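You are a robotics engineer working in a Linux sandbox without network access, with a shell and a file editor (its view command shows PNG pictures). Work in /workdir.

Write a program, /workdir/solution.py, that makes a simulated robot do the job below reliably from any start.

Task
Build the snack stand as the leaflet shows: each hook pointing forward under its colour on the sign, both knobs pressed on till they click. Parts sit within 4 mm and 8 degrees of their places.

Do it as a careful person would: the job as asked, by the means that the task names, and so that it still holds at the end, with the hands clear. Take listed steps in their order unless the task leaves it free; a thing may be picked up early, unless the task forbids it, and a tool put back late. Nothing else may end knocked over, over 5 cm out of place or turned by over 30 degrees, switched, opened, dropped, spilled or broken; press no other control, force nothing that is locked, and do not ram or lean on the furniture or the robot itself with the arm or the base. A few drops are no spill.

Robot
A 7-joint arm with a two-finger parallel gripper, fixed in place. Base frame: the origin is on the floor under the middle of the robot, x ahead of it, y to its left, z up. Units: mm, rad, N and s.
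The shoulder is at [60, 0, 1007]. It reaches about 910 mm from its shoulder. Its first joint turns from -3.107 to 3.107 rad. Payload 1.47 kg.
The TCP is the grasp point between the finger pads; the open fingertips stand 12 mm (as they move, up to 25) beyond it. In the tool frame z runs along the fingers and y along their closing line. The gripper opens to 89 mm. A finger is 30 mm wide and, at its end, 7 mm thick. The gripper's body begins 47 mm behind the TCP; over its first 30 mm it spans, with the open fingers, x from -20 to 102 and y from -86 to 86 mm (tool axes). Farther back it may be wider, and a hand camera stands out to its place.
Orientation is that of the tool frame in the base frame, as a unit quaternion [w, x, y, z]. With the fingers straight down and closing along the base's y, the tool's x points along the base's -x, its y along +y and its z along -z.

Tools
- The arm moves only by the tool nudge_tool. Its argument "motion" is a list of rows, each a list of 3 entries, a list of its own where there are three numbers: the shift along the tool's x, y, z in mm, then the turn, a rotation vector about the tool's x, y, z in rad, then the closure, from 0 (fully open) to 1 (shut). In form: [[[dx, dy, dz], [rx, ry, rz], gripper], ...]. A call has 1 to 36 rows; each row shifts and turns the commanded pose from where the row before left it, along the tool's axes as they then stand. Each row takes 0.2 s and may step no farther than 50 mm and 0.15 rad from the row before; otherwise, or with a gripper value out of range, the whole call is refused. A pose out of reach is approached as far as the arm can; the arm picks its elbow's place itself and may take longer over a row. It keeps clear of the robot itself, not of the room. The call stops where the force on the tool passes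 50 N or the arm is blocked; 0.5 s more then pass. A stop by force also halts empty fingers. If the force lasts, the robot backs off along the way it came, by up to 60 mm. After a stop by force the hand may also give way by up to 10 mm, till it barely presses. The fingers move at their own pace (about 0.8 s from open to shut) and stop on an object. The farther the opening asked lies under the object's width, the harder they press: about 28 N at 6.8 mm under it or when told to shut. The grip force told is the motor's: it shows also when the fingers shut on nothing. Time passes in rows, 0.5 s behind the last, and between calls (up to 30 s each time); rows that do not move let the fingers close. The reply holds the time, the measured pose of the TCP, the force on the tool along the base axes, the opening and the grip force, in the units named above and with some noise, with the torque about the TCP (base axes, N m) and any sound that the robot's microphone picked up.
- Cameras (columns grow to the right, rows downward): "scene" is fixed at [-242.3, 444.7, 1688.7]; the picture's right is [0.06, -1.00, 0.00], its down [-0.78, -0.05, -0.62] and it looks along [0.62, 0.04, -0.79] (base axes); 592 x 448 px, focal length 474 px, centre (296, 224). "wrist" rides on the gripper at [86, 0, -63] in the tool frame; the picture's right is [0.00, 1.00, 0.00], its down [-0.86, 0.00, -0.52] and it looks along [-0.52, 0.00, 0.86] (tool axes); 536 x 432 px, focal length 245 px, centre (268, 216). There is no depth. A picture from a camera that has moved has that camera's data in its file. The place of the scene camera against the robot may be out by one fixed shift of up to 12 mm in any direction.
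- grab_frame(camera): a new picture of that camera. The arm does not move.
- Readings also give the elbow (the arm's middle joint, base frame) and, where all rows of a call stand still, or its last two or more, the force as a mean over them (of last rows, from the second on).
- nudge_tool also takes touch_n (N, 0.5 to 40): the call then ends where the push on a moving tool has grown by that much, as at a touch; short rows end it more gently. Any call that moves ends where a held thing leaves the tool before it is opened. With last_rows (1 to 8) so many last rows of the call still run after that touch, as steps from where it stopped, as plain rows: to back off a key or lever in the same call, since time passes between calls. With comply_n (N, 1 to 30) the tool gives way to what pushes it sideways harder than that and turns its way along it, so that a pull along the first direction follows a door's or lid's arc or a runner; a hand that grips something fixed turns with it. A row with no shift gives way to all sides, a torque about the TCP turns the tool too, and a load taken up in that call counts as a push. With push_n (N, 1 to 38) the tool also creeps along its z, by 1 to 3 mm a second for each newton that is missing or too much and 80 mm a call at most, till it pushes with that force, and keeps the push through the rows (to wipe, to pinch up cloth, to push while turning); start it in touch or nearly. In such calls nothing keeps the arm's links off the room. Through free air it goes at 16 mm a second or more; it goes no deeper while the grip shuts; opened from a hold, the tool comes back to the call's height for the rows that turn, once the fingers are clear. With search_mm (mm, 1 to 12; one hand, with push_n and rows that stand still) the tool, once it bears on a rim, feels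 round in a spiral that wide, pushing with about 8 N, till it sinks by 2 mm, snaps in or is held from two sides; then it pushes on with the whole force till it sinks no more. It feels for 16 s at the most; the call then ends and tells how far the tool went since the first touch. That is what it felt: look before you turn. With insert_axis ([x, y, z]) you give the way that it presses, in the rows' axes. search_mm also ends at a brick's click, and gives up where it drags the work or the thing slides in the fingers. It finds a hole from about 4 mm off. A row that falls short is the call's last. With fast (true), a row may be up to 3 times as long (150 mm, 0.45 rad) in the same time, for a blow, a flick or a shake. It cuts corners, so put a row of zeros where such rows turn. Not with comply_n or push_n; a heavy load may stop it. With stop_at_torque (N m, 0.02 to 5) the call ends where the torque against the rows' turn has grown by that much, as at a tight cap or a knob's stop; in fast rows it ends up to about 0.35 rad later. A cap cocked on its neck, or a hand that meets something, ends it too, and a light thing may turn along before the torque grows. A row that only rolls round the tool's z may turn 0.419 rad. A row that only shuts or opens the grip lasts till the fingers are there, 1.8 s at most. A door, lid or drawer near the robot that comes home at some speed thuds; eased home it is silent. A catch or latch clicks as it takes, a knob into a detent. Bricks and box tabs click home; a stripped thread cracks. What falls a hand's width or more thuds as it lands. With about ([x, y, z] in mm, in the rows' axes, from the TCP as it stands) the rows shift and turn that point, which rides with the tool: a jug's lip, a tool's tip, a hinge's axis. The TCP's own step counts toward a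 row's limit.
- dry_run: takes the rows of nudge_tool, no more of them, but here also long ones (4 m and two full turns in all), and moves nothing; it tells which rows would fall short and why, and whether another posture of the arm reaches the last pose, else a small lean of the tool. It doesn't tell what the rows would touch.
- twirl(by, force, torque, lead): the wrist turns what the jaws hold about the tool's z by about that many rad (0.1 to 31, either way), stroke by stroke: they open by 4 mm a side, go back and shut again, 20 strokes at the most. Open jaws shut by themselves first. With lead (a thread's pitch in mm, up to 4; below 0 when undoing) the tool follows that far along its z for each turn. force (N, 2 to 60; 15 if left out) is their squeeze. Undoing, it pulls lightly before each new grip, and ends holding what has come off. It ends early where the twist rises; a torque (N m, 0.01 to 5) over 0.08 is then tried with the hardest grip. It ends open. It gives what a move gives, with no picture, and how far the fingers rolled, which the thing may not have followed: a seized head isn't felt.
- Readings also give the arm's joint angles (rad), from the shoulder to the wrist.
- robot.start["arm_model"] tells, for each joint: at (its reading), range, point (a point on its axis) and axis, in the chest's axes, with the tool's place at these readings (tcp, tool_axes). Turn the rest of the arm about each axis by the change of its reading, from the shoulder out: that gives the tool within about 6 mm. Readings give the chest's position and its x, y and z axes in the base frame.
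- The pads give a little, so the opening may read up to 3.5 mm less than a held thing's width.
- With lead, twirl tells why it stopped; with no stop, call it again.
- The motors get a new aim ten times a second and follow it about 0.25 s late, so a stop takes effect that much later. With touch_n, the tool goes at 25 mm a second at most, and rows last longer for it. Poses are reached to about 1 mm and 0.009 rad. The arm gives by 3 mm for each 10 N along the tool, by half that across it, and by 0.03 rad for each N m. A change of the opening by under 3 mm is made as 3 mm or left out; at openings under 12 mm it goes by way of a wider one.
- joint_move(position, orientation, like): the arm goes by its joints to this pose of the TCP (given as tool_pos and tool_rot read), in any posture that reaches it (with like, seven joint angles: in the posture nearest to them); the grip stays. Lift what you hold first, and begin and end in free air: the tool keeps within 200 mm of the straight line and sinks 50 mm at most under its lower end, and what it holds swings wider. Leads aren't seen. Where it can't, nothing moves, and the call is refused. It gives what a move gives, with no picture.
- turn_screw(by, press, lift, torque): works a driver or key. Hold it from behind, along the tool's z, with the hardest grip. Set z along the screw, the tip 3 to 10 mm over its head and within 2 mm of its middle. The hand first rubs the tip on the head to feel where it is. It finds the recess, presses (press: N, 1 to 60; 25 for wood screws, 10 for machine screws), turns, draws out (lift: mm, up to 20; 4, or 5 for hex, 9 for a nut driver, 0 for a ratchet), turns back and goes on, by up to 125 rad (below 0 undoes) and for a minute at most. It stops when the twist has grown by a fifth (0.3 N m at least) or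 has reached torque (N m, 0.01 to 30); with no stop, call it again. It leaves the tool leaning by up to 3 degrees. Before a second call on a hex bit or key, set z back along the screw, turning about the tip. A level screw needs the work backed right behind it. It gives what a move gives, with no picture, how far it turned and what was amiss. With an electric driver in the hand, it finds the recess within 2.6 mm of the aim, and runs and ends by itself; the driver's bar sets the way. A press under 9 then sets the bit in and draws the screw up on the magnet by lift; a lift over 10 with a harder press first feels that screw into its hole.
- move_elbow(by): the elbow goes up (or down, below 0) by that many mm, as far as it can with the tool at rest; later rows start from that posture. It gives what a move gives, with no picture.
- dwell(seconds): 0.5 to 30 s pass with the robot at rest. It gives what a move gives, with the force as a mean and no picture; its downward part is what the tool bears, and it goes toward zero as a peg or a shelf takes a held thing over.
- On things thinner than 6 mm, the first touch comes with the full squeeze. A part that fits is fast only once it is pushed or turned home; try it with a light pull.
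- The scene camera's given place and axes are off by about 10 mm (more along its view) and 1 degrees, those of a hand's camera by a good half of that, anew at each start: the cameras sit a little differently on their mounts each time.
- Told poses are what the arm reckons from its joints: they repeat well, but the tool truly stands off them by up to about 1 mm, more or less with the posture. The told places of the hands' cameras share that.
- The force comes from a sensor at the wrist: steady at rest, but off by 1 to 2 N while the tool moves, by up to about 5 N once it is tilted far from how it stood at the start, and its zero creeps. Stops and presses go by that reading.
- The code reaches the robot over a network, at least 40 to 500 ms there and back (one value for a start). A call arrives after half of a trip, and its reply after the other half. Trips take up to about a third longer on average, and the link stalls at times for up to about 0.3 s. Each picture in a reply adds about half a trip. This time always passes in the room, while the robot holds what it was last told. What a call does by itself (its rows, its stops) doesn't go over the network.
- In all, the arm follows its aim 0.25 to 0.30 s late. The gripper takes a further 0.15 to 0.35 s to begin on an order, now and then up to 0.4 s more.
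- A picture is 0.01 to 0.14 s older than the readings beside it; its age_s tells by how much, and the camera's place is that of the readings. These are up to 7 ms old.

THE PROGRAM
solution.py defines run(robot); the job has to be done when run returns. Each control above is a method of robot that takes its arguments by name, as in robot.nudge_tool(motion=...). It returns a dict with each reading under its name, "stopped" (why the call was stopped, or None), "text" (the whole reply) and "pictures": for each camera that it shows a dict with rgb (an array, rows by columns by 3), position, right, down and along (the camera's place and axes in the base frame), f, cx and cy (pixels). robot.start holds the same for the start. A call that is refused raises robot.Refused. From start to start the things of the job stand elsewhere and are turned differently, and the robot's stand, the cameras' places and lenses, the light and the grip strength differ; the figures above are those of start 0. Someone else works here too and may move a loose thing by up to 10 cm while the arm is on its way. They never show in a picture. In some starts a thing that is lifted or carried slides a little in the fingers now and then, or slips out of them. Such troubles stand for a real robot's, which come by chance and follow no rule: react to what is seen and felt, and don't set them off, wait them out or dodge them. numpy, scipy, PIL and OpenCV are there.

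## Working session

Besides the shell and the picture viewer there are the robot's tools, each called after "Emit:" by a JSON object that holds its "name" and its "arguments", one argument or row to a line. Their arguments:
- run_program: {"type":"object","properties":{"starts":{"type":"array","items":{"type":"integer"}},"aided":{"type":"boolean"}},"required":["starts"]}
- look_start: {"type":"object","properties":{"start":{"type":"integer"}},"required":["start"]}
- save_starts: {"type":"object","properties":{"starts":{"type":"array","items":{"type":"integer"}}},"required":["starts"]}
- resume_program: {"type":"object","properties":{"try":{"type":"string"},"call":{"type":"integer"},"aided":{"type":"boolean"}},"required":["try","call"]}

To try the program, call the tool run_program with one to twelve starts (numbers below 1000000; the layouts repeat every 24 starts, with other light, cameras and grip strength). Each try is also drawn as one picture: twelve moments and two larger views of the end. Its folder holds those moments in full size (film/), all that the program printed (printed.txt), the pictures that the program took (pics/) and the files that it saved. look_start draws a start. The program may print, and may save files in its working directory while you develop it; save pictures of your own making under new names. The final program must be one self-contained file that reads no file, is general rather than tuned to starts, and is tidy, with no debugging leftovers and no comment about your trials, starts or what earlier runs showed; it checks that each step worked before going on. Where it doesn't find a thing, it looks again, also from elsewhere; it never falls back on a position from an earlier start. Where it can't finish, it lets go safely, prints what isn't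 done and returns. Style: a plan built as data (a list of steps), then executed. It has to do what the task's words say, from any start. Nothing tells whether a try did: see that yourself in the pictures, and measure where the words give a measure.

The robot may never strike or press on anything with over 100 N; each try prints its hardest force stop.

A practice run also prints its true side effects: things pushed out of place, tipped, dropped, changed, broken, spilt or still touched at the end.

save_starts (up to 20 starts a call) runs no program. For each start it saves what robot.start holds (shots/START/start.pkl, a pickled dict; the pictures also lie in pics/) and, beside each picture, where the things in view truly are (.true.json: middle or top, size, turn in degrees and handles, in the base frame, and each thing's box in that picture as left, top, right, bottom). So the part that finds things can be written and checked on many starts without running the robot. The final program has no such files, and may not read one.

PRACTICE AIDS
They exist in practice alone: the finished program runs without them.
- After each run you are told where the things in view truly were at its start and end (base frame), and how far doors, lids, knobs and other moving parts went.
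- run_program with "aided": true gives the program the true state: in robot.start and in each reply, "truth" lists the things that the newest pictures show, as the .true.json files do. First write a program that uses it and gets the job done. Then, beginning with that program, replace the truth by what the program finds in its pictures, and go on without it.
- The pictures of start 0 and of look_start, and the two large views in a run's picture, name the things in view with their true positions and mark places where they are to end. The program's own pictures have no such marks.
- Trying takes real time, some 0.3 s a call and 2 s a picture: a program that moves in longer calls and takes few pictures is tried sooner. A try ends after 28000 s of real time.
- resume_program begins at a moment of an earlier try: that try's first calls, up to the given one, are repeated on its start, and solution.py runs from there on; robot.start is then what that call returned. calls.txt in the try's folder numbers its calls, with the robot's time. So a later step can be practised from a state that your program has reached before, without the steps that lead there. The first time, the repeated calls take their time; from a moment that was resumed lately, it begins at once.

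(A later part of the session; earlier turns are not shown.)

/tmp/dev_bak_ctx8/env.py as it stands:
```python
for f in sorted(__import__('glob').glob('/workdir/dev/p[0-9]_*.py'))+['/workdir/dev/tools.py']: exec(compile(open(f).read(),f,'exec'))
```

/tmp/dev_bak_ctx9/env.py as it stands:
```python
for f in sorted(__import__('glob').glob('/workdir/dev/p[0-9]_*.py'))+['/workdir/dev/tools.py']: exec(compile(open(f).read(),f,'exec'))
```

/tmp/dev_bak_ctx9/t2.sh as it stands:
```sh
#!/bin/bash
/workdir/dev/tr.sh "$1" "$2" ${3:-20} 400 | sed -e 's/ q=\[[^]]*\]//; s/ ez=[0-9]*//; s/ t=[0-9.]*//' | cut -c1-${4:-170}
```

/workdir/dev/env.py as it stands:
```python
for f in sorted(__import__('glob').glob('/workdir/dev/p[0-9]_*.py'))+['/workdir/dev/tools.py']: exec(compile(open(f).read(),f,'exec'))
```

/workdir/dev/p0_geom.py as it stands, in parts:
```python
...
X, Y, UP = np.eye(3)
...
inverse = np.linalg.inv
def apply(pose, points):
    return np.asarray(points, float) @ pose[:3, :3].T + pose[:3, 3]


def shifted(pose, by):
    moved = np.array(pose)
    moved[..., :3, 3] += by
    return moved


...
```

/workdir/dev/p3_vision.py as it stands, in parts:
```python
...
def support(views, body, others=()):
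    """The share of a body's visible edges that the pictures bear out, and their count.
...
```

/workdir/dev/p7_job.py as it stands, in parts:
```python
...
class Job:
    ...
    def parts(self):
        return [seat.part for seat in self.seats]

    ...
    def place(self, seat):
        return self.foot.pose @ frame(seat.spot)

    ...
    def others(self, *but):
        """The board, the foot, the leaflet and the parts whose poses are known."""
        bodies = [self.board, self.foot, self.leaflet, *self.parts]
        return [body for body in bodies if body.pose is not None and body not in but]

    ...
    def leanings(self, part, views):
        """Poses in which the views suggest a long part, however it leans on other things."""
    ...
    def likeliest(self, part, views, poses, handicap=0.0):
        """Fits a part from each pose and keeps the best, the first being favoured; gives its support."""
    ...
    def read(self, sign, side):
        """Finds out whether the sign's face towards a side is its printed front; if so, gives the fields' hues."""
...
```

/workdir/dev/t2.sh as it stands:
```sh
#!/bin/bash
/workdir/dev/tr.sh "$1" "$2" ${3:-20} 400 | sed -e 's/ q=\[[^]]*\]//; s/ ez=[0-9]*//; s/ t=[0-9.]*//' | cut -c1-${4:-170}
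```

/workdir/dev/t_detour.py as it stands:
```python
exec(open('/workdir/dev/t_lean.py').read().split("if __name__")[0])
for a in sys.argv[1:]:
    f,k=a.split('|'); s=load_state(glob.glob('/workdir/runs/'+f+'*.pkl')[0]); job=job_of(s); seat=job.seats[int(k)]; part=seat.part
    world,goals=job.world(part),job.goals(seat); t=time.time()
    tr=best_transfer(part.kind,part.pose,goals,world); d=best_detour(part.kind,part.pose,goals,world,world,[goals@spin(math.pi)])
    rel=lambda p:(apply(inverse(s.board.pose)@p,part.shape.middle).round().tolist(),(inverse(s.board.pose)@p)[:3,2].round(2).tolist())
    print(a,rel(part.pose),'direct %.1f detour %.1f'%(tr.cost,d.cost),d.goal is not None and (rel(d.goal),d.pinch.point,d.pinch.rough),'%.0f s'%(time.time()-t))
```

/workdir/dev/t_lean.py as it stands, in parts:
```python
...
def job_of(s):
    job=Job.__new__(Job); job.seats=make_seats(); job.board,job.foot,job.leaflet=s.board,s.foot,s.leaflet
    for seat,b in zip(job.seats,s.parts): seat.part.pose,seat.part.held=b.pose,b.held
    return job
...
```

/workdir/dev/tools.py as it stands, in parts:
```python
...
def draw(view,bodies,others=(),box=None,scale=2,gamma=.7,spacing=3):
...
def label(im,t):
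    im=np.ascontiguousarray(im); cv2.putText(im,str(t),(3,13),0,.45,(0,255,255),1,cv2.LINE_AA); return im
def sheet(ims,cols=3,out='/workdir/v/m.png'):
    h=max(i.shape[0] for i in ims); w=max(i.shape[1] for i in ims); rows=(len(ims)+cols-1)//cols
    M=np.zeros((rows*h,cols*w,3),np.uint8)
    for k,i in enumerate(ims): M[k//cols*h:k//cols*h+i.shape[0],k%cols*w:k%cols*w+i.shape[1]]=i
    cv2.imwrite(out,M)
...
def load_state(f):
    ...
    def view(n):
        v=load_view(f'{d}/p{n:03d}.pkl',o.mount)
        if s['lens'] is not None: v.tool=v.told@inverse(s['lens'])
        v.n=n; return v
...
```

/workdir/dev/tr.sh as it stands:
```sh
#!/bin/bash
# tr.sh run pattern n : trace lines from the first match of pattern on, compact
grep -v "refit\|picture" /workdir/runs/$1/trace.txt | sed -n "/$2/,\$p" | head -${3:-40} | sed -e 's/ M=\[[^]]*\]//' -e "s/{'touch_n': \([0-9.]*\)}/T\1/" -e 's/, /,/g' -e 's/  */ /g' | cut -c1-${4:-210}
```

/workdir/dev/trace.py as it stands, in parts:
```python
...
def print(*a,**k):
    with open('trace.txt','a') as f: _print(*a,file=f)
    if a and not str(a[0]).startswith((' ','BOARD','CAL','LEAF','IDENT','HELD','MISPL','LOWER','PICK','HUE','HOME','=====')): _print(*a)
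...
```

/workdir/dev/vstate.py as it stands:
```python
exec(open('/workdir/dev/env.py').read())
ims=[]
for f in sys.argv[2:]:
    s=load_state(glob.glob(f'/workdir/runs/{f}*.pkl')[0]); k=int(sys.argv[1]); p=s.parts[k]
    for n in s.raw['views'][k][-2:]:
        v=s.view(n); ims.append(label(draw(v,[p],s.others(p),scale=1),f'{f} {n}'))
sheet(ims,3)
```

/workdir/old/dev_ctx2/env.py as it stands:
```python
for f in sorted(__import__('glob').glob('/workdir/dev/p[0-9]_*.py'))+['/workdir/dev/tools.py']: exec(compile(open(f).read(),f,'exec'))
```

```bash
cd /workdir/dev; export OMP_NUM_THREADS=1; python3 vstate.py 2 033_start63/s238 033_start63/s258; python3 t_detour.py "033_start63/s238_ident|2"; cat t_lean.py | head -30
```

```text
exec(open('/workdir/dev/env.py').read())
import re
def job_of(s):
    job=Job.__new__(Job); job.seats=make_seats(); job.board,job.foot,job.leaflet=s.board,s.foot,s.leaflet
    for seat,b in zip(job.seats,s.parts): seat.part.pose,seat.part.held=b.pose,b.held
    return job
if __name__=='__main__':
  ims=[]
  for a in sys.argv[1:]:
    run,pat,k=a.split('|'); T=open(f'/workdir/runs/{run}/trace.txt').read(); T=T[T.index(pat):]; T=T[:T.index('\n',T.index('IDENT'))]
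    ns=[int(n) for n in re.findall(r'#(\d+) picture wrist',T)][1:]
    s=load_state(glob.glob(f'/workdir/runs/{run}/s{ns[-1]:03d}_ident.pkl')[0]); job=job_of(s); part=job.parts[int(k)]
    views=[s.view(n) for n in ns[:2]]; area=apply(inverse(s.board.pose),part.middle)[:2]+[[-110],[110]]
    print(run,ns,T.split('|')[-1],len(part.kind.leanings)); t=time.time()
    poses=job.leanings(part,views,area); t1=time.time()
    for q in poses[:12]: b=Body(part.shape,q); print('    ',apply(inverse(s.board.pose),b.middle).round(),'tilt %.0f'%math.degrees(math.acos(q[2,2])),'%.2f/%d'%support(views,b,job.others(part)))
    share=job.likeliest(part,views,poses); print('  ->%.2f'%share,apply(inverse(s.board.pose),part.middle).round(),'tilt %.0f'%math.degrees(math.acos(part.pose[2,2])),'%.0f s + %.0f s'%(t1-t,time.time()-t1))
    ims+=[label(draw(v,[part],job.others(part),scale=1),run) for v in views]
  sheet(ims[:6],3)Traceback (most recent call last):
  File "/workdir/dev/t_detour.py", line 4, in <module>
    world,goals=job.world(part),job.goals(seat); t=time.time()
                ~~~~~~~~~^^^^^^
  File "/workdir/dev/p7_job.py", line 103, in world
    return World(self.board.pose, self.foot.pose, bodies, self.shunned)
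                                                          ^^^^^^^^^^^^
AttributeError: 'Job' object has no attribute 'shunned'
```

View /workdir/v/m.png

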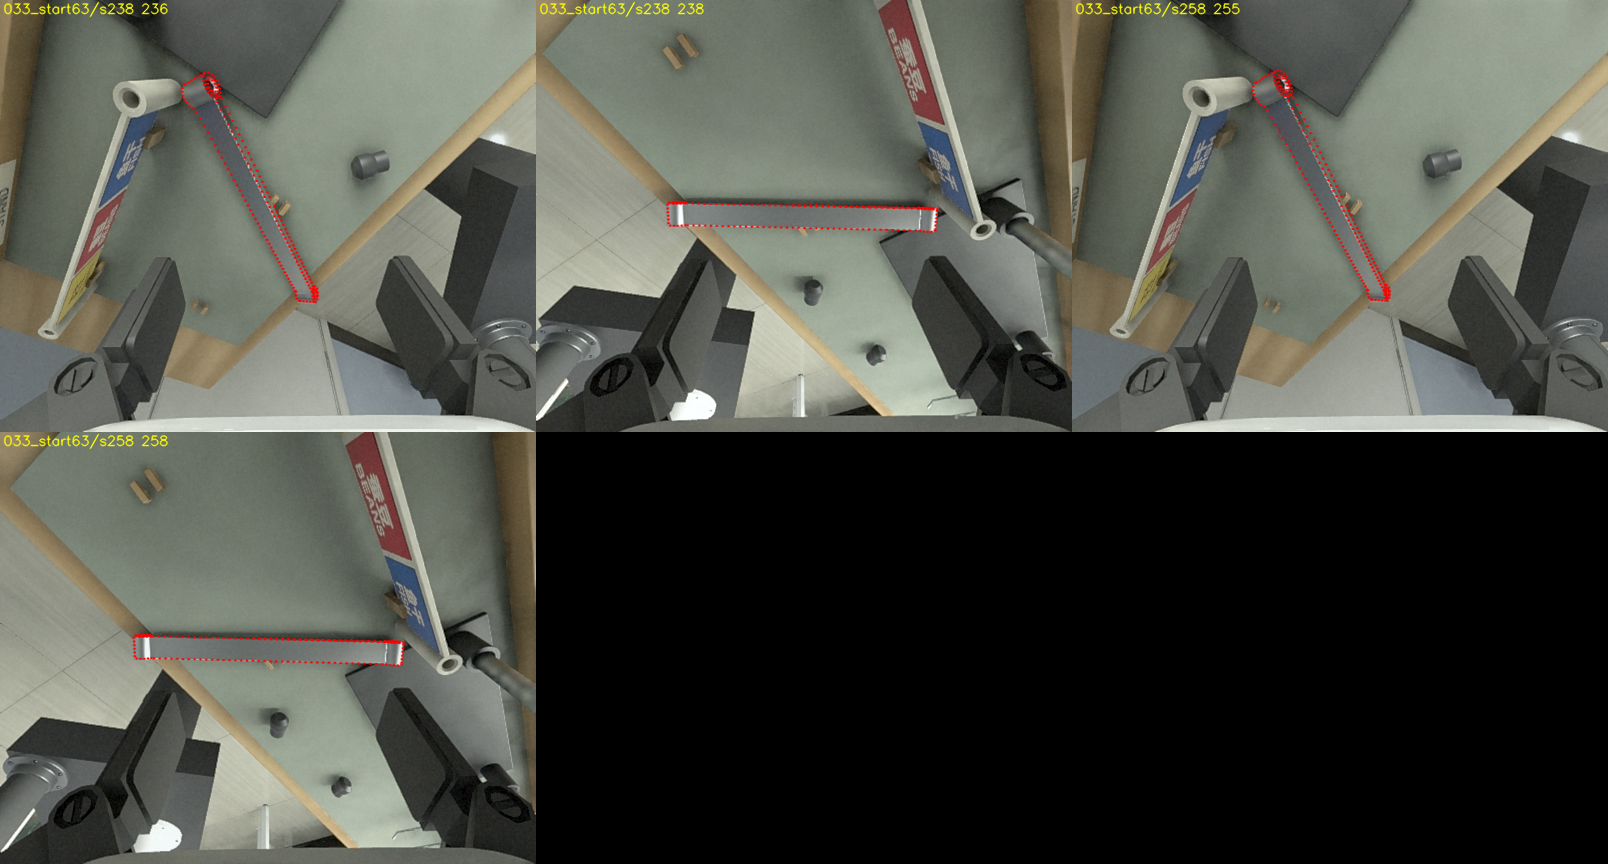

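```bash
cd /workdir/dev; sed -i 's/job.seats=make_seats();/job.seats=make_seats(); job.shunned=[];/' t_lean.py; ./t2.sh 033_start62 "fit the sign: INJECTED" 400 170 | grep -v "^ *#" | grep -v "HOME\|leanings\|tint" | head -30; echo; ./t2.sh 033_start61 "fit the sign: INJECTED" 600 170 | grep -v "^ *#" | grep -v "HOME\|leanings\|tint" | head -44
```

```text
fit the sign: INJECTED drop
IDENT spotted sign [('[-149.8,38.3,97.3] [1450,-676,550]','| est-true [0.9,-0.1,-1.4] true [-154.0,3.0,99.0] yaw -50.0 tilt 90')]
IDENT sign True [-149.5,38.1,97.4] [1448,-676,549] [0.76,0.75] | est-true [1.2,-0.2,-1.2] true [-154.0,3.0,99.0] yaw -50.0 tilt 90
===== check the hooks call 603 cpu 145
IDENT hook True [-75.2,93.8,199.1] [122,-39,24] [0.6,0.63] | est-true [1.8,1.3,-1.4] true [-75.0,49.0,180.0] yaw -44.0 tilt 7
check the hooks: the left hook is not seen in its place
===== fit the left hook call 614 cpu 150
IDENT hook True [-75.0,93.7,199.1] [136,-36,12] [0.62,0.62] | est-true [1.5,1.5,-2.0] true [-75.0,49.0,180.0] yaw -44.0 tilt 7
PICK hook cost 2.6 (0,0,-4) spot [11.0,0.0,20.0] tilt 0.14 -> 0.00 goal [-78.0,100.0,199.5] [0,0,0]
HELD hook off 3.5 vs grip [0.48 0.71 0.8 ] [-27.39 15.47 9.3 ] 0.27/25 | est-true [-0.4,-0.5,4.9] true [-79.0,57.0,248.0] yaw -45.0 tilt 7
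HELD hook off 1.5 vs grip [-0.06 0.58 0.75] [-17.64 29.32 15.21] 0.23/24 | est-true [0.3,-1.1,5.1] true [-78.0,55.0,215.0] yaw -45.0 tilt 6
MISPLACED [[-0.6,0.7]]
LOWERED left 20.8 of 24 [-78.5,100.8,220.3] [-7,1,-4]
HELD hook off 1.1 vs grip [0.16 0.51 0.56] [-23.89 12.09 11.28] 0.26/22 | est-true [0.2,-1.2,5.6] true [-77.0,56.0,213.0] yaw -44.0 tilt 6
MISPLACED [[-0.6,0.8]]
LOWERED left 22.0 of 24 [-78.8,102.2,221.5] [-2,1,2]
HELD hook off 1.0 vs grip [-0.04 0.45 0.79] [-28.74 27.84 11.05] 0.28/24 | est-true [0.1,-0.4,4.5] true [-78.0,55.0,213.0] yaw -44.0 tilt 5
MISPLACED [[-0.4,0.6]]
LOWERED left 2.3 of 24 [-77.9,98.5,201.8] [1,4,-6]
IDENT hook True [-74.4,97.6,199.6] [51,-61,2] [0.65,0.4] | est-true [1.2,0.2,-0.8] true [-75.0,53.0,183.0] yaw -43.0 tilt 4
PICK hook cost 1.3 (0,0,-4) spot [0.0,0.0,12.0] tilt 0.21 -> 0.26 goal [-78.0,100.0,199.5] [0,0,0]
IDENT hook False [-68.7,94.7,199.1] [37,-20,44] [] | est-true [1.7,0.6,-1.7] true [-68.0,49.0,184.0] yaw -43.0 tilt 2
fit the left hook: the hook is not where it was
===== fit the left hook call 671 cpu 172
IDENT hook False [-68.6,94.6,199.7] [50,49,62] [] | est-true [1.5,0.8,-1.7] true [-68.0,49.0,184.0] yaw -43.0 tilt 2
fit the left hook: the hook is not where it was
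IDENT hook True [3.6,95.3,199.0] [97,-19,20] [0.1,0.51,0.56,0.45,0.47,0.48] | est-true [2.2,0.8,-2.5] true [3.0,51.0,182.0] yaw -44.0 tilt 5
===== fit the left hook call 698 cpu 198
IDENT hook True [3.7,95.5,199.4] [88,-21,25] [0.44,0.23,0.44,0.53,0.39,0.45] | est-true [2.6,0.9,-1.6] true [3.0,51.0,182.0] yaw -44.0 tilt 5
fit the left hook: no grip on the hook

fit the sign: INJECTED drop
IDENT spotted sign [('[-294.8,69.1,10.4] [1581,-5,4]','| est-true [0.9,-1.4,2.2] true [-296.0,35.0,8.0] yaw -45.0 tilt 90')]
IDENT sign True [-294.5,69.8,9.0] [1571,0,0] [0.83,0.77] | est-true [1.3,-0.7,1.2] true [-296.0,35.0,8.0] yaw -45.0 tilt 90
===== check the hooks call 447 cpu 98
===== fit the sign call 454 cpu 99
IDENT sign True [-294.7,69.7,9.1] [1571,0,0] [0.83,0.76] | est-true [1.1,-0.8,1.3] true [-296.0,35.0,8.0] yaw -45.0 tilt 90
HUES read [] [-294.7,69.7,9.1] [1571,0,0]
PICK sign cost 10.5 (-45,0,44) spot [0.0,0.0,15.0] tilt 0.00 -> 1.57 goal [-0.0,100.0,212.5] [0,0,3142]
HELD sign off 1.5 vs grip [-0.74 0.54 1.03] [-0.66 0.71 0.44] 0.79/59 | est-true [1.1,0.4,-1.3] true [1.0,50.0,319.0] yaw 135.0 tilt 0
HELD sign off 0.4 vs grip [-0.72 0.62 0.96] [-0.71 -0.56 -0.36] 0.78/60 | est-true [1.8,0.3,-1.9] true [-2.0,100.0,322.0] yaw 135.0 tilt 0
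MISPLACED [[0.6,-1.1],[0.6,-1.5]]
fit the sign: the arm fell short
check the hooks: stopped in row 8: the held thing left the tool; the commanded pose is now the measured one
IDENT spotted sign [('[303.0,-240.3,24.9] [-73,-2538,-1793]','| est-true [304.0,-307.4,-208.6] true [-1.0,100.0,222.0] yaw 135.0 tilt 0')]
IDENT sign False [306.4,-242.3,0.3] [2,2220,2220] [] | est-true [307.5,-307.4,-221.5] true [-1.0,100.0,222.0] yaw 135.0 tilt 0
IDENT sign False [3.0,76.0,5.1] [0,0,-3138] [] | est-true [4.0,-24.1,-181.7] true [-1.0,100.0,222.0] yaw 135.0 tilt 0
IDENT sign True [-390.2,243.2,26.5] [-9,-2557,1822] [0.42,0.43,0.24,0.33] | est-true [-389.4,110.0,-206.7] true [-1.0,100.0,222.0] yaw 135.0 tilt 0
===== check the hooks call 541 cpu 143
IDENT hook True [-56.9,97.6,202.1] [56,-4,2] [0.66,0.52] | est-true [1.5,-0.8,3.3] true [-58.0,54.0,181.0] yaw -45.0 tilt 3
check the hooks: the left hook is not seen in its place
===== fit the left hook call 554 cpu 148
IDENT hook True [-57.8,97.8,200.8] [42,-56,4] [0.71,0.54] | est-true [1.5,-0.9,2.6] true [-58.0,54.0,181.0] yaw -45.0 tilt 3
PICK hook cost 1.3 (0,0,-4) spot [0.0,0.0,12.0] tilt 0.21 -> 0.26 goal [-78.0,100.0,199.5] [0,0,0]
IDENT hook True [-56.0,98.4,199.7] [35,5,-4] [0.58,0.49] | est-true [1.3,-1.1,0.8] true [-58.0,55.0,182.0] yaw -45.0 tilt 3
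fit the left hook: the fingers met something on the way to the hook
===== fit the left hook call 573 cpu 151
IDENT hook True [-56.9,99.3,201.3] [52,-27,-2] [0.62,0.47] | est-true [1.7,-0.6,2.7] true [-58.0,55.0,181.0] yaw -45.0 tilt 3
PICK hook cost 1.3 (0,0,-4) spot [0.0,0.0,12.0] tilt 0.24 -> 0.26 goal [-78.0,100.0,199.5] [0,0,0]
IDENT hook True [-56.6,98.6,201.3] [65,-42,-12] [0.48,0.56] | est-true [1.8,-1.1,1.1] true [-58.0,55.0,182.0] yaw -45.0 tilt 3
fit the left hook: the fingers met something on the way to the hook
===== fit the left hook call 591 cpu 153
IDENT hook True [-56.7,99.3,200.5] [42,-26,1] [0.6,0.48] | est-true [2.0,-0.8,1.3] true [-58.0,55.0,182.0] yaw -45.0 tilt 3
PICK hook cost 4.8 (0,0,-4) spot [-7.0,0.0,7.0] tilt 0.76 -> 0.79 goal [-78.0,100.0,199.5] [0,0,0]
IDENT hook True [-56.3,99.8,201.2] [40,-28,-21] [0.53,0.51] | est-true [0.7,-1.0,2.1] true [-58.0,56.0,182.0] yaw -45.0 tilt 3
fit the left hook: no clear way for the arm
===== fit the left hook call 614 cpu 156
IDENT hook True [-54.5,100.0,199.8] [34,14,-8] [0.61,0.46] | est-true [2.5,-1.0,1.0] true [-58.0,56.0,182.0] yaw -45.0 tilt 3
PICK hook cost 6.3 (0,0,-4) spot [-7.0,0.0,12.0] tilt 0.25 -> 0.26 goal [-78.0,100.0,199.5] [0,0,0]
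fit the left hook: the fingers met something on the way to the hook
===== fit the left hook call 628 cpu 158
IDENT hook True [-56.0,98.6,201.1] [48,-31,-3] [0.6,0.53] | est-true [1.9,-0.6,2.6] true [-58.0,55.0,181.0] yaw -45.0 tilt 3
PICK hook cost 6.5 (0,0,-4) spot [7.0,0.0,15.0] tilt 0.30 -> 0.26 goal [-78.0,100.0,199.5] [0,0,0]
fit the left hook: the fingers met something on the way to the hook
===== fit the left hook call 641 cpu 160
```

```bash
cd /workdir/dev; ./tr.sh 033_start61 "MISPLACED.*-1.1\], \[0.6, -1.5" 14 330; sed -n 1,162p p1_shape.py
```

```text
MISPLACED [[0.6,-1.1],[0.6,-1.5]]
 #480 nudge3 T4 t=1155.3 p=[519.7,426.0,1068.7] F=[-3.1,2.5,-1.1] o=52.0/27.5 q=[2.5,-1.7,-1.4,2.2,-3.0,0.8,2.9] ez=984
 #481 nudge10 T4 t=1158.3 p=[519.7,426.2,1053.9] F=[-3.0,2.7,-0.6] o=52.0/27.7 q=[2.5,-1.7,-1.4,2.3,-3.0,0.8,2.9] ez=975
 #482 nudge8 T4 t=1160.9 p=[520.6,424.9,1016.8] F=[-3.2,2.5,-0.8] o=52.0/28.1 q=[2.5,-2.0,-1.5,2.3,-3.1,0.8,2.6] ez=883
 #483 nudge13 T4 t=1162.5 p=[521.0,425.2,1014.8] F=[-2.7,2.8,-1.0] o=52.0/27.7 q=[2.5,-2.0,-1.5,2.3,-3.1,0.8,2.6] ez=885 out of reach,approached as far as the arm can: row 3 (row 3: joint 2,5 at its end (1 is at the shoulder); short by 4.0 mm and 0.017 rad)
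fit the sign: the arm fell short
 #484 nudge3 T5 t=1164.8 p=[520.2,425.5,1044.7] F=[-3.1,2.6,-1.1] o=52.0/27.8 q=[2.5,-1.9,-1.4,2.3,-3.0,0.8,2.7] ez=927
 #485 nudge10 T5 t=1166.4 p=[515.9,419.2,1043.7] F=[-1.8,4.1,-1.7] o=52.0/27.4 q=[2.5,-1.9,-1.4,2.3,-3.0,0.8,2.7] ez=925 stopped in row 2: TOUCH
 #486 nudge1 t=1167.5 p=[518.8,425.0,1046.5] F=[-3.0,2.5,-1.1] o=52.0/27.4 q=[2.5,-1.9,-1.4,2.3,-3.0,0.8,2.7] ez=927
 #487 nudge35 t=1170.4 p=[445.7,471.2,1030.8] F=[-2.5,2.0,0.0] o=6.8/2.3 q=[2.6,-1.4,-1.4,2.3,-2.5,1.0,2.2] ez=1067 stopped in row 8: the held thing left the tool; the commanded pose is now the measured one
check the hooks: stopped in row 8: the held thing left the tool; the commanded pose is now the measured one
HOME twist 2.5
 #488 nudge16 T8 t=1177.4 p=[385.5,357.0,1109.6] F=[-1.0,0.8,0.1] o=0.0/22.4 q=[2.5,-1.1,-0.9,2.0,-1.2,1.6,0.8] ez=1162
 #489 joint0 t=1180.0 p=[386.0,355.8,1108.6] F=[-1.1,0.5,0.2] o=0.0/23.4 q=[1.2,-0.3,-0.3,2.1,-0.2,0.9,0.2] ez=1300

# ---------------------------------------------------------------- shapes

SKIN = 0.2


class Block:
    """A box between two corners."""

    def __init__(self, low, high):
        self.low, self.high = np.array(low, float), np.array(high, float)

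    def corners(self):
        return np.array([np.where(k, self.high, self.low) for k in np.ndindex(2, 2, 2)])

    def covers(self, points):
        return ((points > self.low) & (points < self.high))[..., :2].all(-1)

    def prisms(self):
        return [(frame((self.low + self.high) / 2), [*(self.high - self.low) / 2, 0])]

    def outline(self, eye):
        c = self.corners()
        return [c[[i, i + bit]] for i in range(8) for bit in (1, 2, 4) if not i & bit]

    def hides(self, points, eye):
        ray = eye - points
        ray[np.abs(ray) < 1e-9] = 1e-9
        a, b = (self.low + SKIN - points) / ray, (self.high - SKIN - points) / ray
        return np.maximum(np.minimum(a, b).max(1), 0) < np.minimum(np.maximum(a, b).min(1), 1)


class Turned:
    """A solid of revolution; the profile lists (height, radius) along the axis."""

    def __init__(self, base, profile, axis=UP, rims=None):
        self.base, self.axis, self.profile = np.array(base, float), unit(axis), profile
        self.rims = profile if rims is None else rims
        self.side = unit(np.cross(self.axis, [0.36, 0.8, 0.1]))
        self.spans = [(a, b) for a, b in zip(profile, profile[1:]) if b[0] > a[0]]

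    def circle(self, height, radius, count=25):
        angle = np.linspace(0, math.tau, count)[:, None]
        across = np.cos(angle) * self.side + np.sin(angle) * np.cross(self.axis, self.side)
        return self.base + height * self.axis + radius * across

    def corners(self):
        return np.vstack([self.circle(h, r, 13) for h, r in self.profile])

    def prisms(self):
        axes = turn(swing(UP, self.axis))
        return [(frame(self.base + self.axis * (h0 + h1) / 2, axes), [0, 0, (h1 - h0) / 2, max(r0, r1)])
                for (h0, r0), (h1, r1) in self.spans]

    def outline(self, eye):
        lines = [self.circle(h, r) for h, r in self.rims]
        height = (eye - self.base) @ self.axis
        out = eye - self.base - height * self.axis
        for (h0, r0), (h1, r1) in self.spans:
            cos = (r0 + (r1 - r0) * (height - h0) / (h1 - h0)) / max(norm(out), 1e-9)
            if abs(cos) < 1:
                for sin in (math.sqrt(1 - cos * cos), -math.sqrt(1 - cos * cos)):
                    way = cos * unit(out) + sin * np.cross(self.axis, unit(out))
                    lines.append(self.base + np.outer([h0, h1], self.axis) + np.outer([r0, r1], way))
        return lines

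    def hides(self, points, eye):
        start, ray = points - self.base, eye - points
        h, rise = start @ self.axis, ray @ self.axis + 1e-9
        start, ray = start - np.outer(h, self.axis), ray - np.outer(rise, self.axis)
        hidden = np.zeros(len(points), bool)
        for (h0, r0), (h1, r1) in self.spans:
            slope = (r1 - r0) / (h1 - h0)
            ta, tb = (h0 + SKIN - h) / rise, (h1 - SKIN - h) / rise
            t0, t1 = np.maximum(np.minimum(ta, tb), 0), np.minimum(np.maximum(ta, tb), 1)
            radius, growth = r0 - SKIN + slope * (h - h0), slope * rise
            a = dot(ray, ray) - growth ** 2 + 1e-12
            b = dot(start, ray) - radius * growth
            c = dot(start, start) - radius ** 2
            for t in (t0, t1, np.clip(-b / a, t0, t1)):
                hidden |= (t0 < t1) & (a * t * t + 2 * b * t + c < 0)
        return hidden


@dataclass
class Hull:
    """Boxes and cylinders to keep apart: their frames, and their half sizes with their radius."""
    frames: np.ndarray
    sizes: np.ndarray

    def __add__(self, other):
        return Hull(np.concatenate([self.frames, other.frames]), np.concatenate([self.sizes, other.sizes]))

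    def at(self, pose):
        return Hull(pose @ self.frames, self.sizes)

    @cached_property
    def bounds(self):
        return self.sizes[:, :3] + self.sizes[:, 3:] * [1, 1, 0]

    def gaps(self, poses, other, far=20.0):
        """The gap to the other hull, up to far, when this one is carried to each of the poses."""
        poses = np.reshape(poses, (-1, 1, 4, 4))
        if len(poses) > 64:
            return np.concatenate([self.gaps(half, other, far) for half in np.array_split(poses, 2)])
        frames = poses @ self.frames
        back = inverse(other.frames)[:, :3]
        local = (frames[..., 3] @ back.reshape(-1, 4).T).reshape(*frames.shape[:2], len(back), 3)
        rough = norm(np.maximum(np.abs(local) - other.bounds, 0)) - norm(self.bounds)[:, None]
        pose, own, its = np.nonzero(rough < far)
        a, b = frames[pose, own, :3].swapaxes(1, 2), other.frames[its, :3].swapaxes(1, 2)
        crosses = np.cross(a[:, :3, None], b[:, None, :3]).reshape(-1, 9, 3)
        ways = unit(np.concatenate([a[:, :3], b[:, :3], crosses + 1e-6], 1))
        room = np.abs(dot(ways, (a - b)[:, 3:]))
        for axes, size in ((a[:, :3], self.sizes[own]), (b[:, :3], other.sizes[its])):
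            cos = np.abs(ways @ axes.swapaxes(1, 2))
            room -= dot(cos, size[:, None, :3]) + size[:, 3:] * np.sqrt(np.maximum(1 - cos[..., 2] ** 2, 0))
        gaps = np.full(len(frames), far)
        np.minimum.at(gaps, pose, room.max(1, initial=-np.inf))
        return gaps


class Shape:
    """Solids, marks (polylines) that show on their faces, and rough solids with no known edges."""

    def __init__(self, solids, marks=(), rough=()):
        self.solids, self.bulk = list(solids), [*solids, *rough]
        self.marks = [np.array(m, float) for m in marks]
        self.corners = np.vstack([s.corners() for s in self.bulk])
        self.middle = (self.corners.min(0) + self.corners.max(0)) / 2
        self.radius = norm(self.corners - self.middle).max()
        self.hull = Hull(*map(np.array, zip(*(p for s in self.bulk for p in s.prisms()))))

    def resting(self, axes):
        """The pose with these axes in which it stands on the level 0, with its middle over the origin."""
        return frame(-np.r_[axes[:2] @ self.middle, (self.corners @ axes[2]).min()], axes)

    def outline(self, eye, pitch):
        """Points along the edges seen from the eye, pitch radians apart, with their tangents."""
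        points, tangents = [np.zeros((0, 3))], [np.zeros((0, 3))]
        for line in [e for s in self.solids for e in s.outline(eye)] + self.marks:
            legs = np.diff(line, axis=0)
            sight = line[:-1] + legs / 2 - eye
            seen = norm(np.cross(legs, sight)) / dot(sight, sight)
            run = np.r_[0, np.cumsum(seen + 1e-9)]
            count = min(int(run[-1] / pitch + 0.3), 40)
            at = (np.arange(count) + 0.5) * run[-1] / max(count, 1)
            leg = np.searchsorted(run, at) - 1
            points.append(line[leg] + legs[leg] * ((at - run[leg]) / np.diff(run)[leg])[:, None])
            tangents.append(unit(legs[leg]))
        return np.vstack(points), np.vstack(tangents)

    def hides(self, points, eye):
        near = norm(np.cross(unit(points - eye), self.middle - eye)) < self.radius
        if near.any():
            near[near] = np.any([solid.hides(points[near], eye) for solid in self.bulk], 0)
        return near


def ring(centre, radius):
    return Turned(centre, [(0, radius)]).circle(0, radius)
```

```bash
cd /workdir/runs; for r in 019 020 023 031; do for d in ${r}_start*; do f=$d/trace.txt; [ -f $f ] && echo "$d oor=$(grep -c 'out of reach' $f) $(grep -E '^(find|fit|press|check|secure|read|not done)' $f | cut -c1-70 | sort | uniq -c | sort -rn | head -3 | tr -s ' ' | tr '\n' ';')"; done; done | cut -c1-220
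```

```text
019_start1 oor=4 
019_start12 oor=0 
019_start14 oor=0 
019_start17 oor=0  7 fit the left knob: the left knob does not stay in its place; 6 secure the knobs: no grip on the knob; 1 secure the knobs: stopped in row 22: the held thing left the tool; the;
019_start18 oor=0 
019_start2 oor=0 
019_start22 oor=1  4 fit the left post: no grip on the post; 1 not done: fit the left post, fit the right post, fit the rail, fit the; 1 fit the left post: the post does not go in;
019_start23 oor=0  2 check the stand: the left hook is not seen in its place; 1 not done: check the stand;
019_start4 oor=0 
019_start5 oor=0 
019_start6 oor=0  1 fit the right knob: the knob does not go in;
019_start7 oor=0  6 fit the right hook: no grip on the hook; 1 not done: fit the right hook, check the hooks, fit the sign, fit the l; 1 fit the right hook: stopped in row 8: the held thing left the tool; th;
020_start10 oor=7  1 not done: find the parts, secure the knobs, read the sign, fit the lef; 1 find the parts: a knob is not found;
020_start14 oor=0 
020_start17 oor=0 
020_start22 oor=0 
020_start5 oor=0 
020_start7 oor=0  1 not done: find the parts, secure the knobs, read the sign, fit the lef; 1 find the parts: a knob is not found;
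020_start8 oor=1 
020_start9 oor=0 
023_start10 oor=0 
023_start11 oor=0 
023_start13 oor=0  1 fit the left knob: stopped in row 8: the held thing left the tool; the;
023_start15 oor=0  1 fit the sign: stopped in row 13: the held thing left the tool; the com; 1 fit the rail: stopped in row 11: the held thing left the tool; the com; 1 fit the left knob: the knob is not where it was;
023_start16 oor=0  1 fit the right knob: stopped in row 7: the held thing left the tool; th; 1 fit the left knob: stopped in row 8: the held thing left the tool; the; 1 fit the left knob: stopped in row 28: the held thin
023_start20 oor=1  1 fit the right knob: the arm fell short;
023_start21 oor=5  2 fit the left hook: a hook is not found; 1 not done: fit the left hook, fit the middle hook, fit the right hook, ; 1 fit the right post: the post does not go in;
023_start7 oor=0  1 secure the knobs: stopped in row 15: the held thing left the tool; the;
031_start48 oor=0 
031_start49 oor=2 
031_start50 oor=0 
031_start51 oor=13  1 not done: check the hooks, fit the sign, fit the left knob, press the ; 1 fit the sign: the sign does not go in; 1 fit the sign: a sign is not found;
031_start52 oor=0  1 fit the middle hook: the hook is not where it was;
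031_start53 oor=0 
031_start54 oor=0  1 fit the right hook: stopped in row 6: the held thing left the tool; th; 1 fit the right hook: stopped in row 14: the held thing left the tool; t;
031_start55 oor=0 
```

```bash
cd /workdir/dev; export OMP_NUM_THREADS=1; cat t_drops.py | head -30; python3 t_drops.py 018 019 020 023 031 2>&1 | cut -c1-200 | head -40
```

```text
exec(open('/workdir/dev/env.py').read())
import re
for d in sorted(sum([glob.glob(f'/workdir/runs/{r}_*') for r in sys.argv[1:]],[])):
    try: L=open(d+'/trace.txt').read().splitlines()
    except: continue
    B=true_board(int(d.split('start')[1])); kind=None; wait=False; t0=0; p0=None
    for l in L:
        if l.startswith('PICK'): kind=l.split()[1]; t0=None
        m=re.match(r'  #(\d+) .* t=([\d.]+) p=\[([^]]*)\].* o=([\d.]+)/([\d.]+)',l)
        if m and t0 is None and float(m.group(5))>15 and float(m.group(4))>1: t0=float(m.group(2)); p0=apply(inverse(B),eval(m.group(3))).round()
        if m and 'left the tool' in l:
            print('\n',d[14:],m.group(1),kind,'from',p0,'after %.1f s'%(float(m.group(2))-t0),'at',apply(inverse(B),eval(m.group(3))).round(),end=' '); wait=True
        if wait and l.startswith('IDENT '+kind+' True'): print('->',l.split(' true ')[1],end=''); wait=False

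 018_start17 368 knob from [ -8. -95.  28.] after 3.7 s at [-55. -97. 152.] -> [-86.0, 178.0, 2.0] yaw 27.0 tilt 90
 018_start19 260 hook from [210.  19.  52.] after 5.8 s at [113.  19. 171.] -> [183.0, -43.0, 16.0] yaw -72.0 tilt 0
 019_start17 61 knob from [ 149. -140.   26.] after 8.1 s at [ -7. -76.  45.] -> [11.0, -79.0, 15.0] yaw 108.0 tilt 180
 019_start22 127 post from [229. 108. 234.] after 6.5 s at [ 85.  83. 301.] -> [76.0, 30.0, 15.0] yaw 49.0 tilt 90
 019_start22 237 post from [-15.  23.  33.] after 1.9 s at [-15.  23.  65.] -> [75.0, 28.0, 15.0] yaw 47.0 tilt 90
 019_start7 255 hook from [290.  20.  54.] after 4.2 s at [116.  -5. 214.] -> [207.0, -49.0, 11.0] yaw -138.0 tilt 90
 023_start13 319 knob from [ 133. -101.   26.] after 8.0 s at [-123.  -10.  310.] -> [-476.0, -77.0, 3.0] yaw -56.0 tilt 82
 023_start15 141 rail from [-273.  -46.   31.] after 8.0 s at [-35.  26. 262.] -> [-118.0, 11.0, 17.0] yaw -37.0 tilt 0
 023_start15 334 sign from [-340.   60.   57.] after 3.6 s at [-340.   60.  119.] -> [-294.0, 59.0, 35.0] yaw -45.0 tilt 0
 023_start16 325 knob from [ 152. -134.   28.] after 10.6 s at [-77. -30. 285.] -> [-200.0, -122.0, 11.0] yaw -21.0 tilt 81
 023_start16 350 knob from [-191. -129.   27.] after 2.2 s at [-192. -129.   65.] -> [-199.0, -117.0, 12.0] yaw -5.0 tilt 90
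 023_start16 407 knob from [-107.  -97.   28.] after 6.2 s at [ 26. -46. 225.] -> [27.0, -85.0, 14.0] yaw 81.0 tilt 180
 023_start21 326 hook from [370.  19.  53.] after 5.1 s at [261.  11. 150.] 
 023_start7 62 knob from [-137. -152.   26.] after 6.8 s at [-109. -102.   83.] -> [-117.0, -97.0, 13.0] yaw 1.0 tilt 90
 031_start54 272 hook from [293.  19.  52.] after 3.5 s at [293.  20. 120.] -> [267.0, -46.0, 12.0] yaw 45.0 tilt 90
 031_start54 322 hook from [-312.  -32.   32.] after 6.2 s at [-277.  -48.  116.] -> [-321.0, -71.0, 16.0] yaw 113.0 tilt 180
```

```bash
cd /workdir/dev; export OMP_NUM_THREADS=1; grep -n "picture\|spotted" ../runs/033_start61/trace.txt | sed -n '/#490/,/spotted/p' | cut -c1-100; ls ../runs/033_start61/*.pkl | awk -F/ '{print $NF}' | sed -n '/s47/,/s52/p' | tr '\n' ' '; cat t_lean2.py | head -20; sed -n 1,143p p4_scan.py
```

```text
971:  #490 picture wrist
974:  #493 picture wrist
976:  #495 picture wrist
978:  #497 picture wrist
980:  #499 picture wrist
1000:IDENT spotted sign [('[303.0, -240.3, 24.9] [-73, -2538, -1793]', '| est-true [304.0, -307.4, -
s474_held.pkl s479_held.pkl s504_ident.pkl s509_ident.pkl s541_ident.pkl s541_step.pkl s552_ident.pkl s554_step.pkl s558_ident.pkl s567_ident.pkl s573_step.pkl s578_ident.pkl s585_ident.pkl s591_step.pkl s596_ident.pkl s607_ident.pkl s614_step.pkl s619_ident.pkl s628_step.pkl s633_ident.pkl s641_step.pkl s646_ident.pkl s653_ident.pkl exec(open('/workdir/dev/t_lean.py').read().split("if __name__")[0])
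ims=[]
for a in sys.argv[1:]:
    run,pat,k,ks=a.split('|'); T=open(f'/workdir/runs/{run}/trace.txt').read(); T=T[T.index(pat):]; T=T[:T.index('\n',T.index('IDENT'))]
    ns=[int(n) for n in re.findall(r'#(\d+) picture wrist',T)]
    s=load_state(glob.glob(f'/workdir/runs/{run}/s{ns[-1]:03d}_ident.pkl')[0]); job=job_of(s); part=job.parts[int(k)]
    views=[s.view(ns[i]) for i in eval(ks)]
    print(run,ns,T.split('|')[-1]); t=time.time()
    poses=job.leanings(part,views); t1=time.time()
    for q in poses[:12]: b=Body(part.shape,q); print('    ',apply(inverse(s.board.pose),b.middle).round(),'tilt %.0f'%math.degrees(math.acos(q[2,2])),'%.2f/%d'%support(views,b,job.others(part)))
    if not poses: continue
    share=job.likeliest(part,views,poses); print('  ->%.2f'%share,apply(inverse(s.board.pose),part.middle).round(),'tilt %.0f'%math.degrees(math.acos(part.pose[2,2])),'%.0f s + %.0f s'%(t1-t,time.time()-t1))
    ims+=[label(draw(v,[part],job.others(part),scale=1),run) for v in views[-1:]]
sheet(ims[:6],3)

# ---------------------------------------------------------------- searching pictures

DIRECTIONS, LAYER, UNSEEN = 8, 6.0, 0.15


def open_ground(view, known, height):
    """A mask of the picture: 1 where a level shows, away from the edges of the known bodies."""
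    grid = np.dstack(np.meshgrid(*(np.arange(1.5, n, 4) for n in view.size)))
    free = view.shows(view.on_level(grid, height).reshape(-1, 3), known).reshape(grid.shape[:2])
    mask = cv2.resize(free.astype(np.float32), tuple(view.size), interpolation=cv2.INTER_NEAREST)
    return mask * view.unexplained(known)


def edge_sheet(views, masks, points, pool):
    """How clearly each of a grid of points lies on an edge, for each direction of the edge's normal."""
    total, weight = 0.1 * UNSEEN, 0.1
    widen = np.ones((pool | 1, pool | 1), np.uint8)
    for view, mask in zip(views, masks):
        pixels = view.project(points)
        gx, gy = slopes_of(sample(view.soft, pixels))
        xx, xy, yy = (cv2.transform(a * b, np.full((1, 3), 1 / 3)) for a, b in ((gx, gx), (gx, gy), (gy, gy)))
        gain, seen = sample(view.gain, pixels), sample(mask, pixels)
        layers = []
        for k in range(DIRECTIONS):
            cos, sin = math.cos(k * math.pi / DIRECTIONS), math.sin(k * math.pi / DIRECTIONS)
            power = xx * cos ** 2 + xy * (2 * cos * sin) + yy * sin ** 2
            across, along = np.sqrt(np.abs(power)), np.sqrt(np.abs(xx + yy - power))
            line = np.zeros((3, 3), np.uint8)
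            line[1 + round(sin), 1 + round(cos)] = line[1 - round(sin), 1 - round(cos)] = 1
            ridge = (across >= cv2.dilate(across, line)) * clearness_of(across, along, gain) * seen
            layers.append(cv2.dilate(ridge, widen)[::pool, ::pool])
        total, weight = total + np.array(layers), weight + cv2.dilate(seen, widen)[::pool, ::pool]
    return total / weight


def plan_view(shape, rest, spacing, most=80):
    """Edge points and their tangents, of a shape that lies in a rest pose and is seen from above."""
    eye = apply(inverse(rest), 1e4 * UP)
    points, tangents = shape.outline(eye, spacing / 1e4)
    seen = np.nonzero(~shape.hides(points, eye))[0]
    seen = seen[np.linspace(0, len(seen) - 1, min(most, len(seen))).astype(int)]
    return apply(rest, points[seen]), tangents[seen] @ rest[:3, :3].T


def scan(views, known, shape, rests, base, area, cell, pool=2, relief=lambda points: 0, count=3):
    """The likeliest poses, with their scores, of a shape that rests within an area of the base frame."""
    step = cell * pool
    rim = math.ceil(shape.radius / step) + 1
    low, high = np.array(area, float)
    columns, rows = ((high - low) // step + 1).astype(int)
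    grid = np.dstack(np.meshgrid(*(np.arange(-rim * pool, (n + rim) * pool) * cell for n in (columns, rows)), 0.0))
    grid[..., :2] += low
    grid[..., 2] = relief(grid)
    masks = [open_ground(view, known, base[2, 3] + 8) for view in views]
    sheets, found = {}, []
    for rest in rests:
        points, tangents = plan_view(shape, rest, cell)
        layers = np.rint(points[:, 2] / LAYER).astype(int)
        for layer in set(layers) - set(sheets):
            sheets[layer] = edge_sheet(views, masks, apply(base, grid + layer * LAYER * UP), pool)
        best, best_yaw = np.zeros((2, rows, columns), np.float32)
        for yaw in around(max(24, round(4 * shape.radius / step))):
            cells = np.rint(apply(spin(yaw), points)[:, :2] / step).astype(int) + rim
            normals = np.arctan2(tangents[:, 1], tangents[:, 0]) + yaw + math.pi / 2
            ways = np.rint(normals / math.pi * DIRECTIONS).astype(int) % DIRECTIONS
            score = np.zeros_like(best)
            for layer, way, (x, y) in zip(layers, ways, cells):
                score += sheets[layer][way, y:y + rows, x:x + columns]
            best_yaw[score > best] = yaw
            best = np.maximum(best, score)
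        for _ in range(count):
            y, x = np.unravel_index(best.argmax(), best.shape)
            place = frame(grid[(y + rim) * pool, (x + rim) * pool]) @ spin(best_yaw[y, x])
            found.append((best[y, x] / len(points), base @ place @ rest))
            cv2.circle(best, (int(x), int(y)), round(max(16, shape.radius / 4) / step), 0, -1)
    return sorted(found, key=lambda f: -f[0])



def straight_edges(view, mask):
    """Rays to the ends of the longest straight edges that a mask leaves in a picture."""
    ends = cv2.createLineSegmentDetector().detect(np.uint8(view.rgb.mean(2)))[0].reshape(-1, 2, 2)
    ends = ends[sample(mask, np.linspace(ends[:, 0], ends[:, 1], 9, axis=1)).mean(1) > 0.6]
    return view.rays(ends[np.argsort(-norm(ends[:, 1] - ends[:, 0]))[:80]])


def lines_in_space(views, masks):
    """The ends of all lines in the room that two of the views may both show."""
    lines = []
    for (view, rays), (other, spans) in itertools.permutations(zip(views, map(straight_edges, views, masks)), 2):
        planes = np.cross(spans[:, 0], spans[:, 1])
        depths = (planes @ (other.eye - view.eye) / (rays @ planes.T + 1e-12)).swapaxes(1, 2)
        ends = view.eye + depths[..., None] * rays[:, None]
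        sides = dot(np.cross(spans, (ends.mean(2) - other.eye)[:, :, None]), planes[:, None])
        lines.append(ends[(depths > 0).all(2) & (sides[..., 0] > 0) & (sides[..., 1] < 0)])
    return np.concatenate(lines)


def scan_space(views, known, shape, rests, base, space, pool=3):
    """The likeliest poses of a long shape that lies any way, with a straight edge in a space of the base frame."""
    masks = [open_ground(view, known, base[2, 3] + 8) for view in views]
    sheets = [edge_sheet([view], [mask], view.eye + view.rays(np.dstack(np.indices(view.size)).swapaxes(0, 1)), pool)
              for view, mask in zip(views, masks)]

    def likeness(poses, points, tangents):
        points, tangents = (p @ poses[:, :3, :3].swapaxes(1, 2) for p in (points, tangents))
        total = np.zeros(len(poses))
        for view, sheet in zip(views, sheets):
            pixels, ahead = (view.project(p + poses[:, None, :3, 3]) for p in (points, points + tangents))
            ways = np.rint(np.arctan2(*(ahead - pixels).T) / -math.pi * DIRECTIONS).astype(int) % DIRECTIONS
            columns, rows = np.rint(np.clip(pixels, 0, view.size - pool) / pool).astype(int).T
            total += sheet[ways, rows, columns].mean(0)
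        return total

    def best(poses, count, *outline):
        scores = np.concatenate([likeness(some, *outline) for some in np.array_split(poses, 10)])
        return poses[np.argsort(-scores)[:count]]

    ends = lines_in_space(views, masks)
    local, lengths = apply(inverse(base), ends), norm(ends[:, 1] - ends[:, 0])
    ends = ends[((local > space[0]) & (local < space[1])).all((1, 2)) & (lengths > 50) & (lengths < 2.1 * shape.radius)]
    if not len(ends):
        return []
    lines = np.array([frame((a + b) / 2, turn(swing(X, b - a))) for a, b in ends])
    lines = best(lines, 60, np.outer(np.linspace(-70, 70, 29), X), np.tile(X, (29, 1)))
    random, found = np.random.default_rng(0), []
    steps = np.array([frame(step[:3], turn(step[3:]))
                      for step in random.normal(size=(500, 6)) * (8, 1.5, 1.5, 0.12, 0.012, 0.012)])
    for rest in rests:
        outline = plan_view(shape, rest, 3, 60)
        poses = random.choice(lines, 20000)
        poses[:, :3, :3] = poses[:, :3, :3] @ turn(random.uniform(0, math.tau, (len(poses), 1)) * X)
        poses[::2] = poses[::2] @ spin(math.pi)
        anchors = random.choice(outline[0][np.abs(outline[1][:, 0]) > 0.99], len(poses))
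        poses = best(shifted(poses, -dot(poses[:, :3, :3], anchors[:, None])), 2000, *outline)
        for _ in range(5):
            if len(poses):
                family, poses = poses[:1], poses[distance(poses[0], poses, 60) > 50]
                for _ in range(4):
                    family = best(np.concatenate([family, random.choice(family, len(steps)) @ steps]), 5, *outline)
                found.append(family[0] @ rest)
    return found
```

```bash
cd /workdir/dev; export OMP_NUM_THREADS=1; cat > t_spot.py <<'E'
exec(open('/workdir/dev/t_lean.py').read().split("if __name__")[0])
s=load_state('/workdir/runs/033_start61/s504_ident.pkl'); job=job_of(s); part=job.parts[6]; seat=job.seats[6]
views=[s.view(n) for n in (493,495,497,499)]
ims=[]
for nm,poses in (('seat',[job.place(seat)]),('seat25',[shifted(job.place(seat),25*UP)]),('lean',job.leanings(part,views))):
    share=job.likeliest(part,views,poses); print(nm,'->%.2f'%share,support(views,part,job.others(part)),apply(inverse(s.board.pose),part.middle).round())
    if nm!='seat25': ims+=[label(draw(v,[part],job.others(part),scale=1),nm) for v in views[:3]]
sheet(ims,3)
E
python3 t_spot.py
```

```text
seat ->0.43 (np.float64(0.4327878742797827), np.float64(192.8724950473051)) [ -0.  98. 223.]
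seat25 ->0.16 (np.float64(0.1618412154142974), np.float64(262.36633643912785)) [ -0.  97. 246.]
lean ->0.42 (np.float64(0.4207274318112942), np.float64(128.82934311224489)) [ 303. -207.   13.]
```

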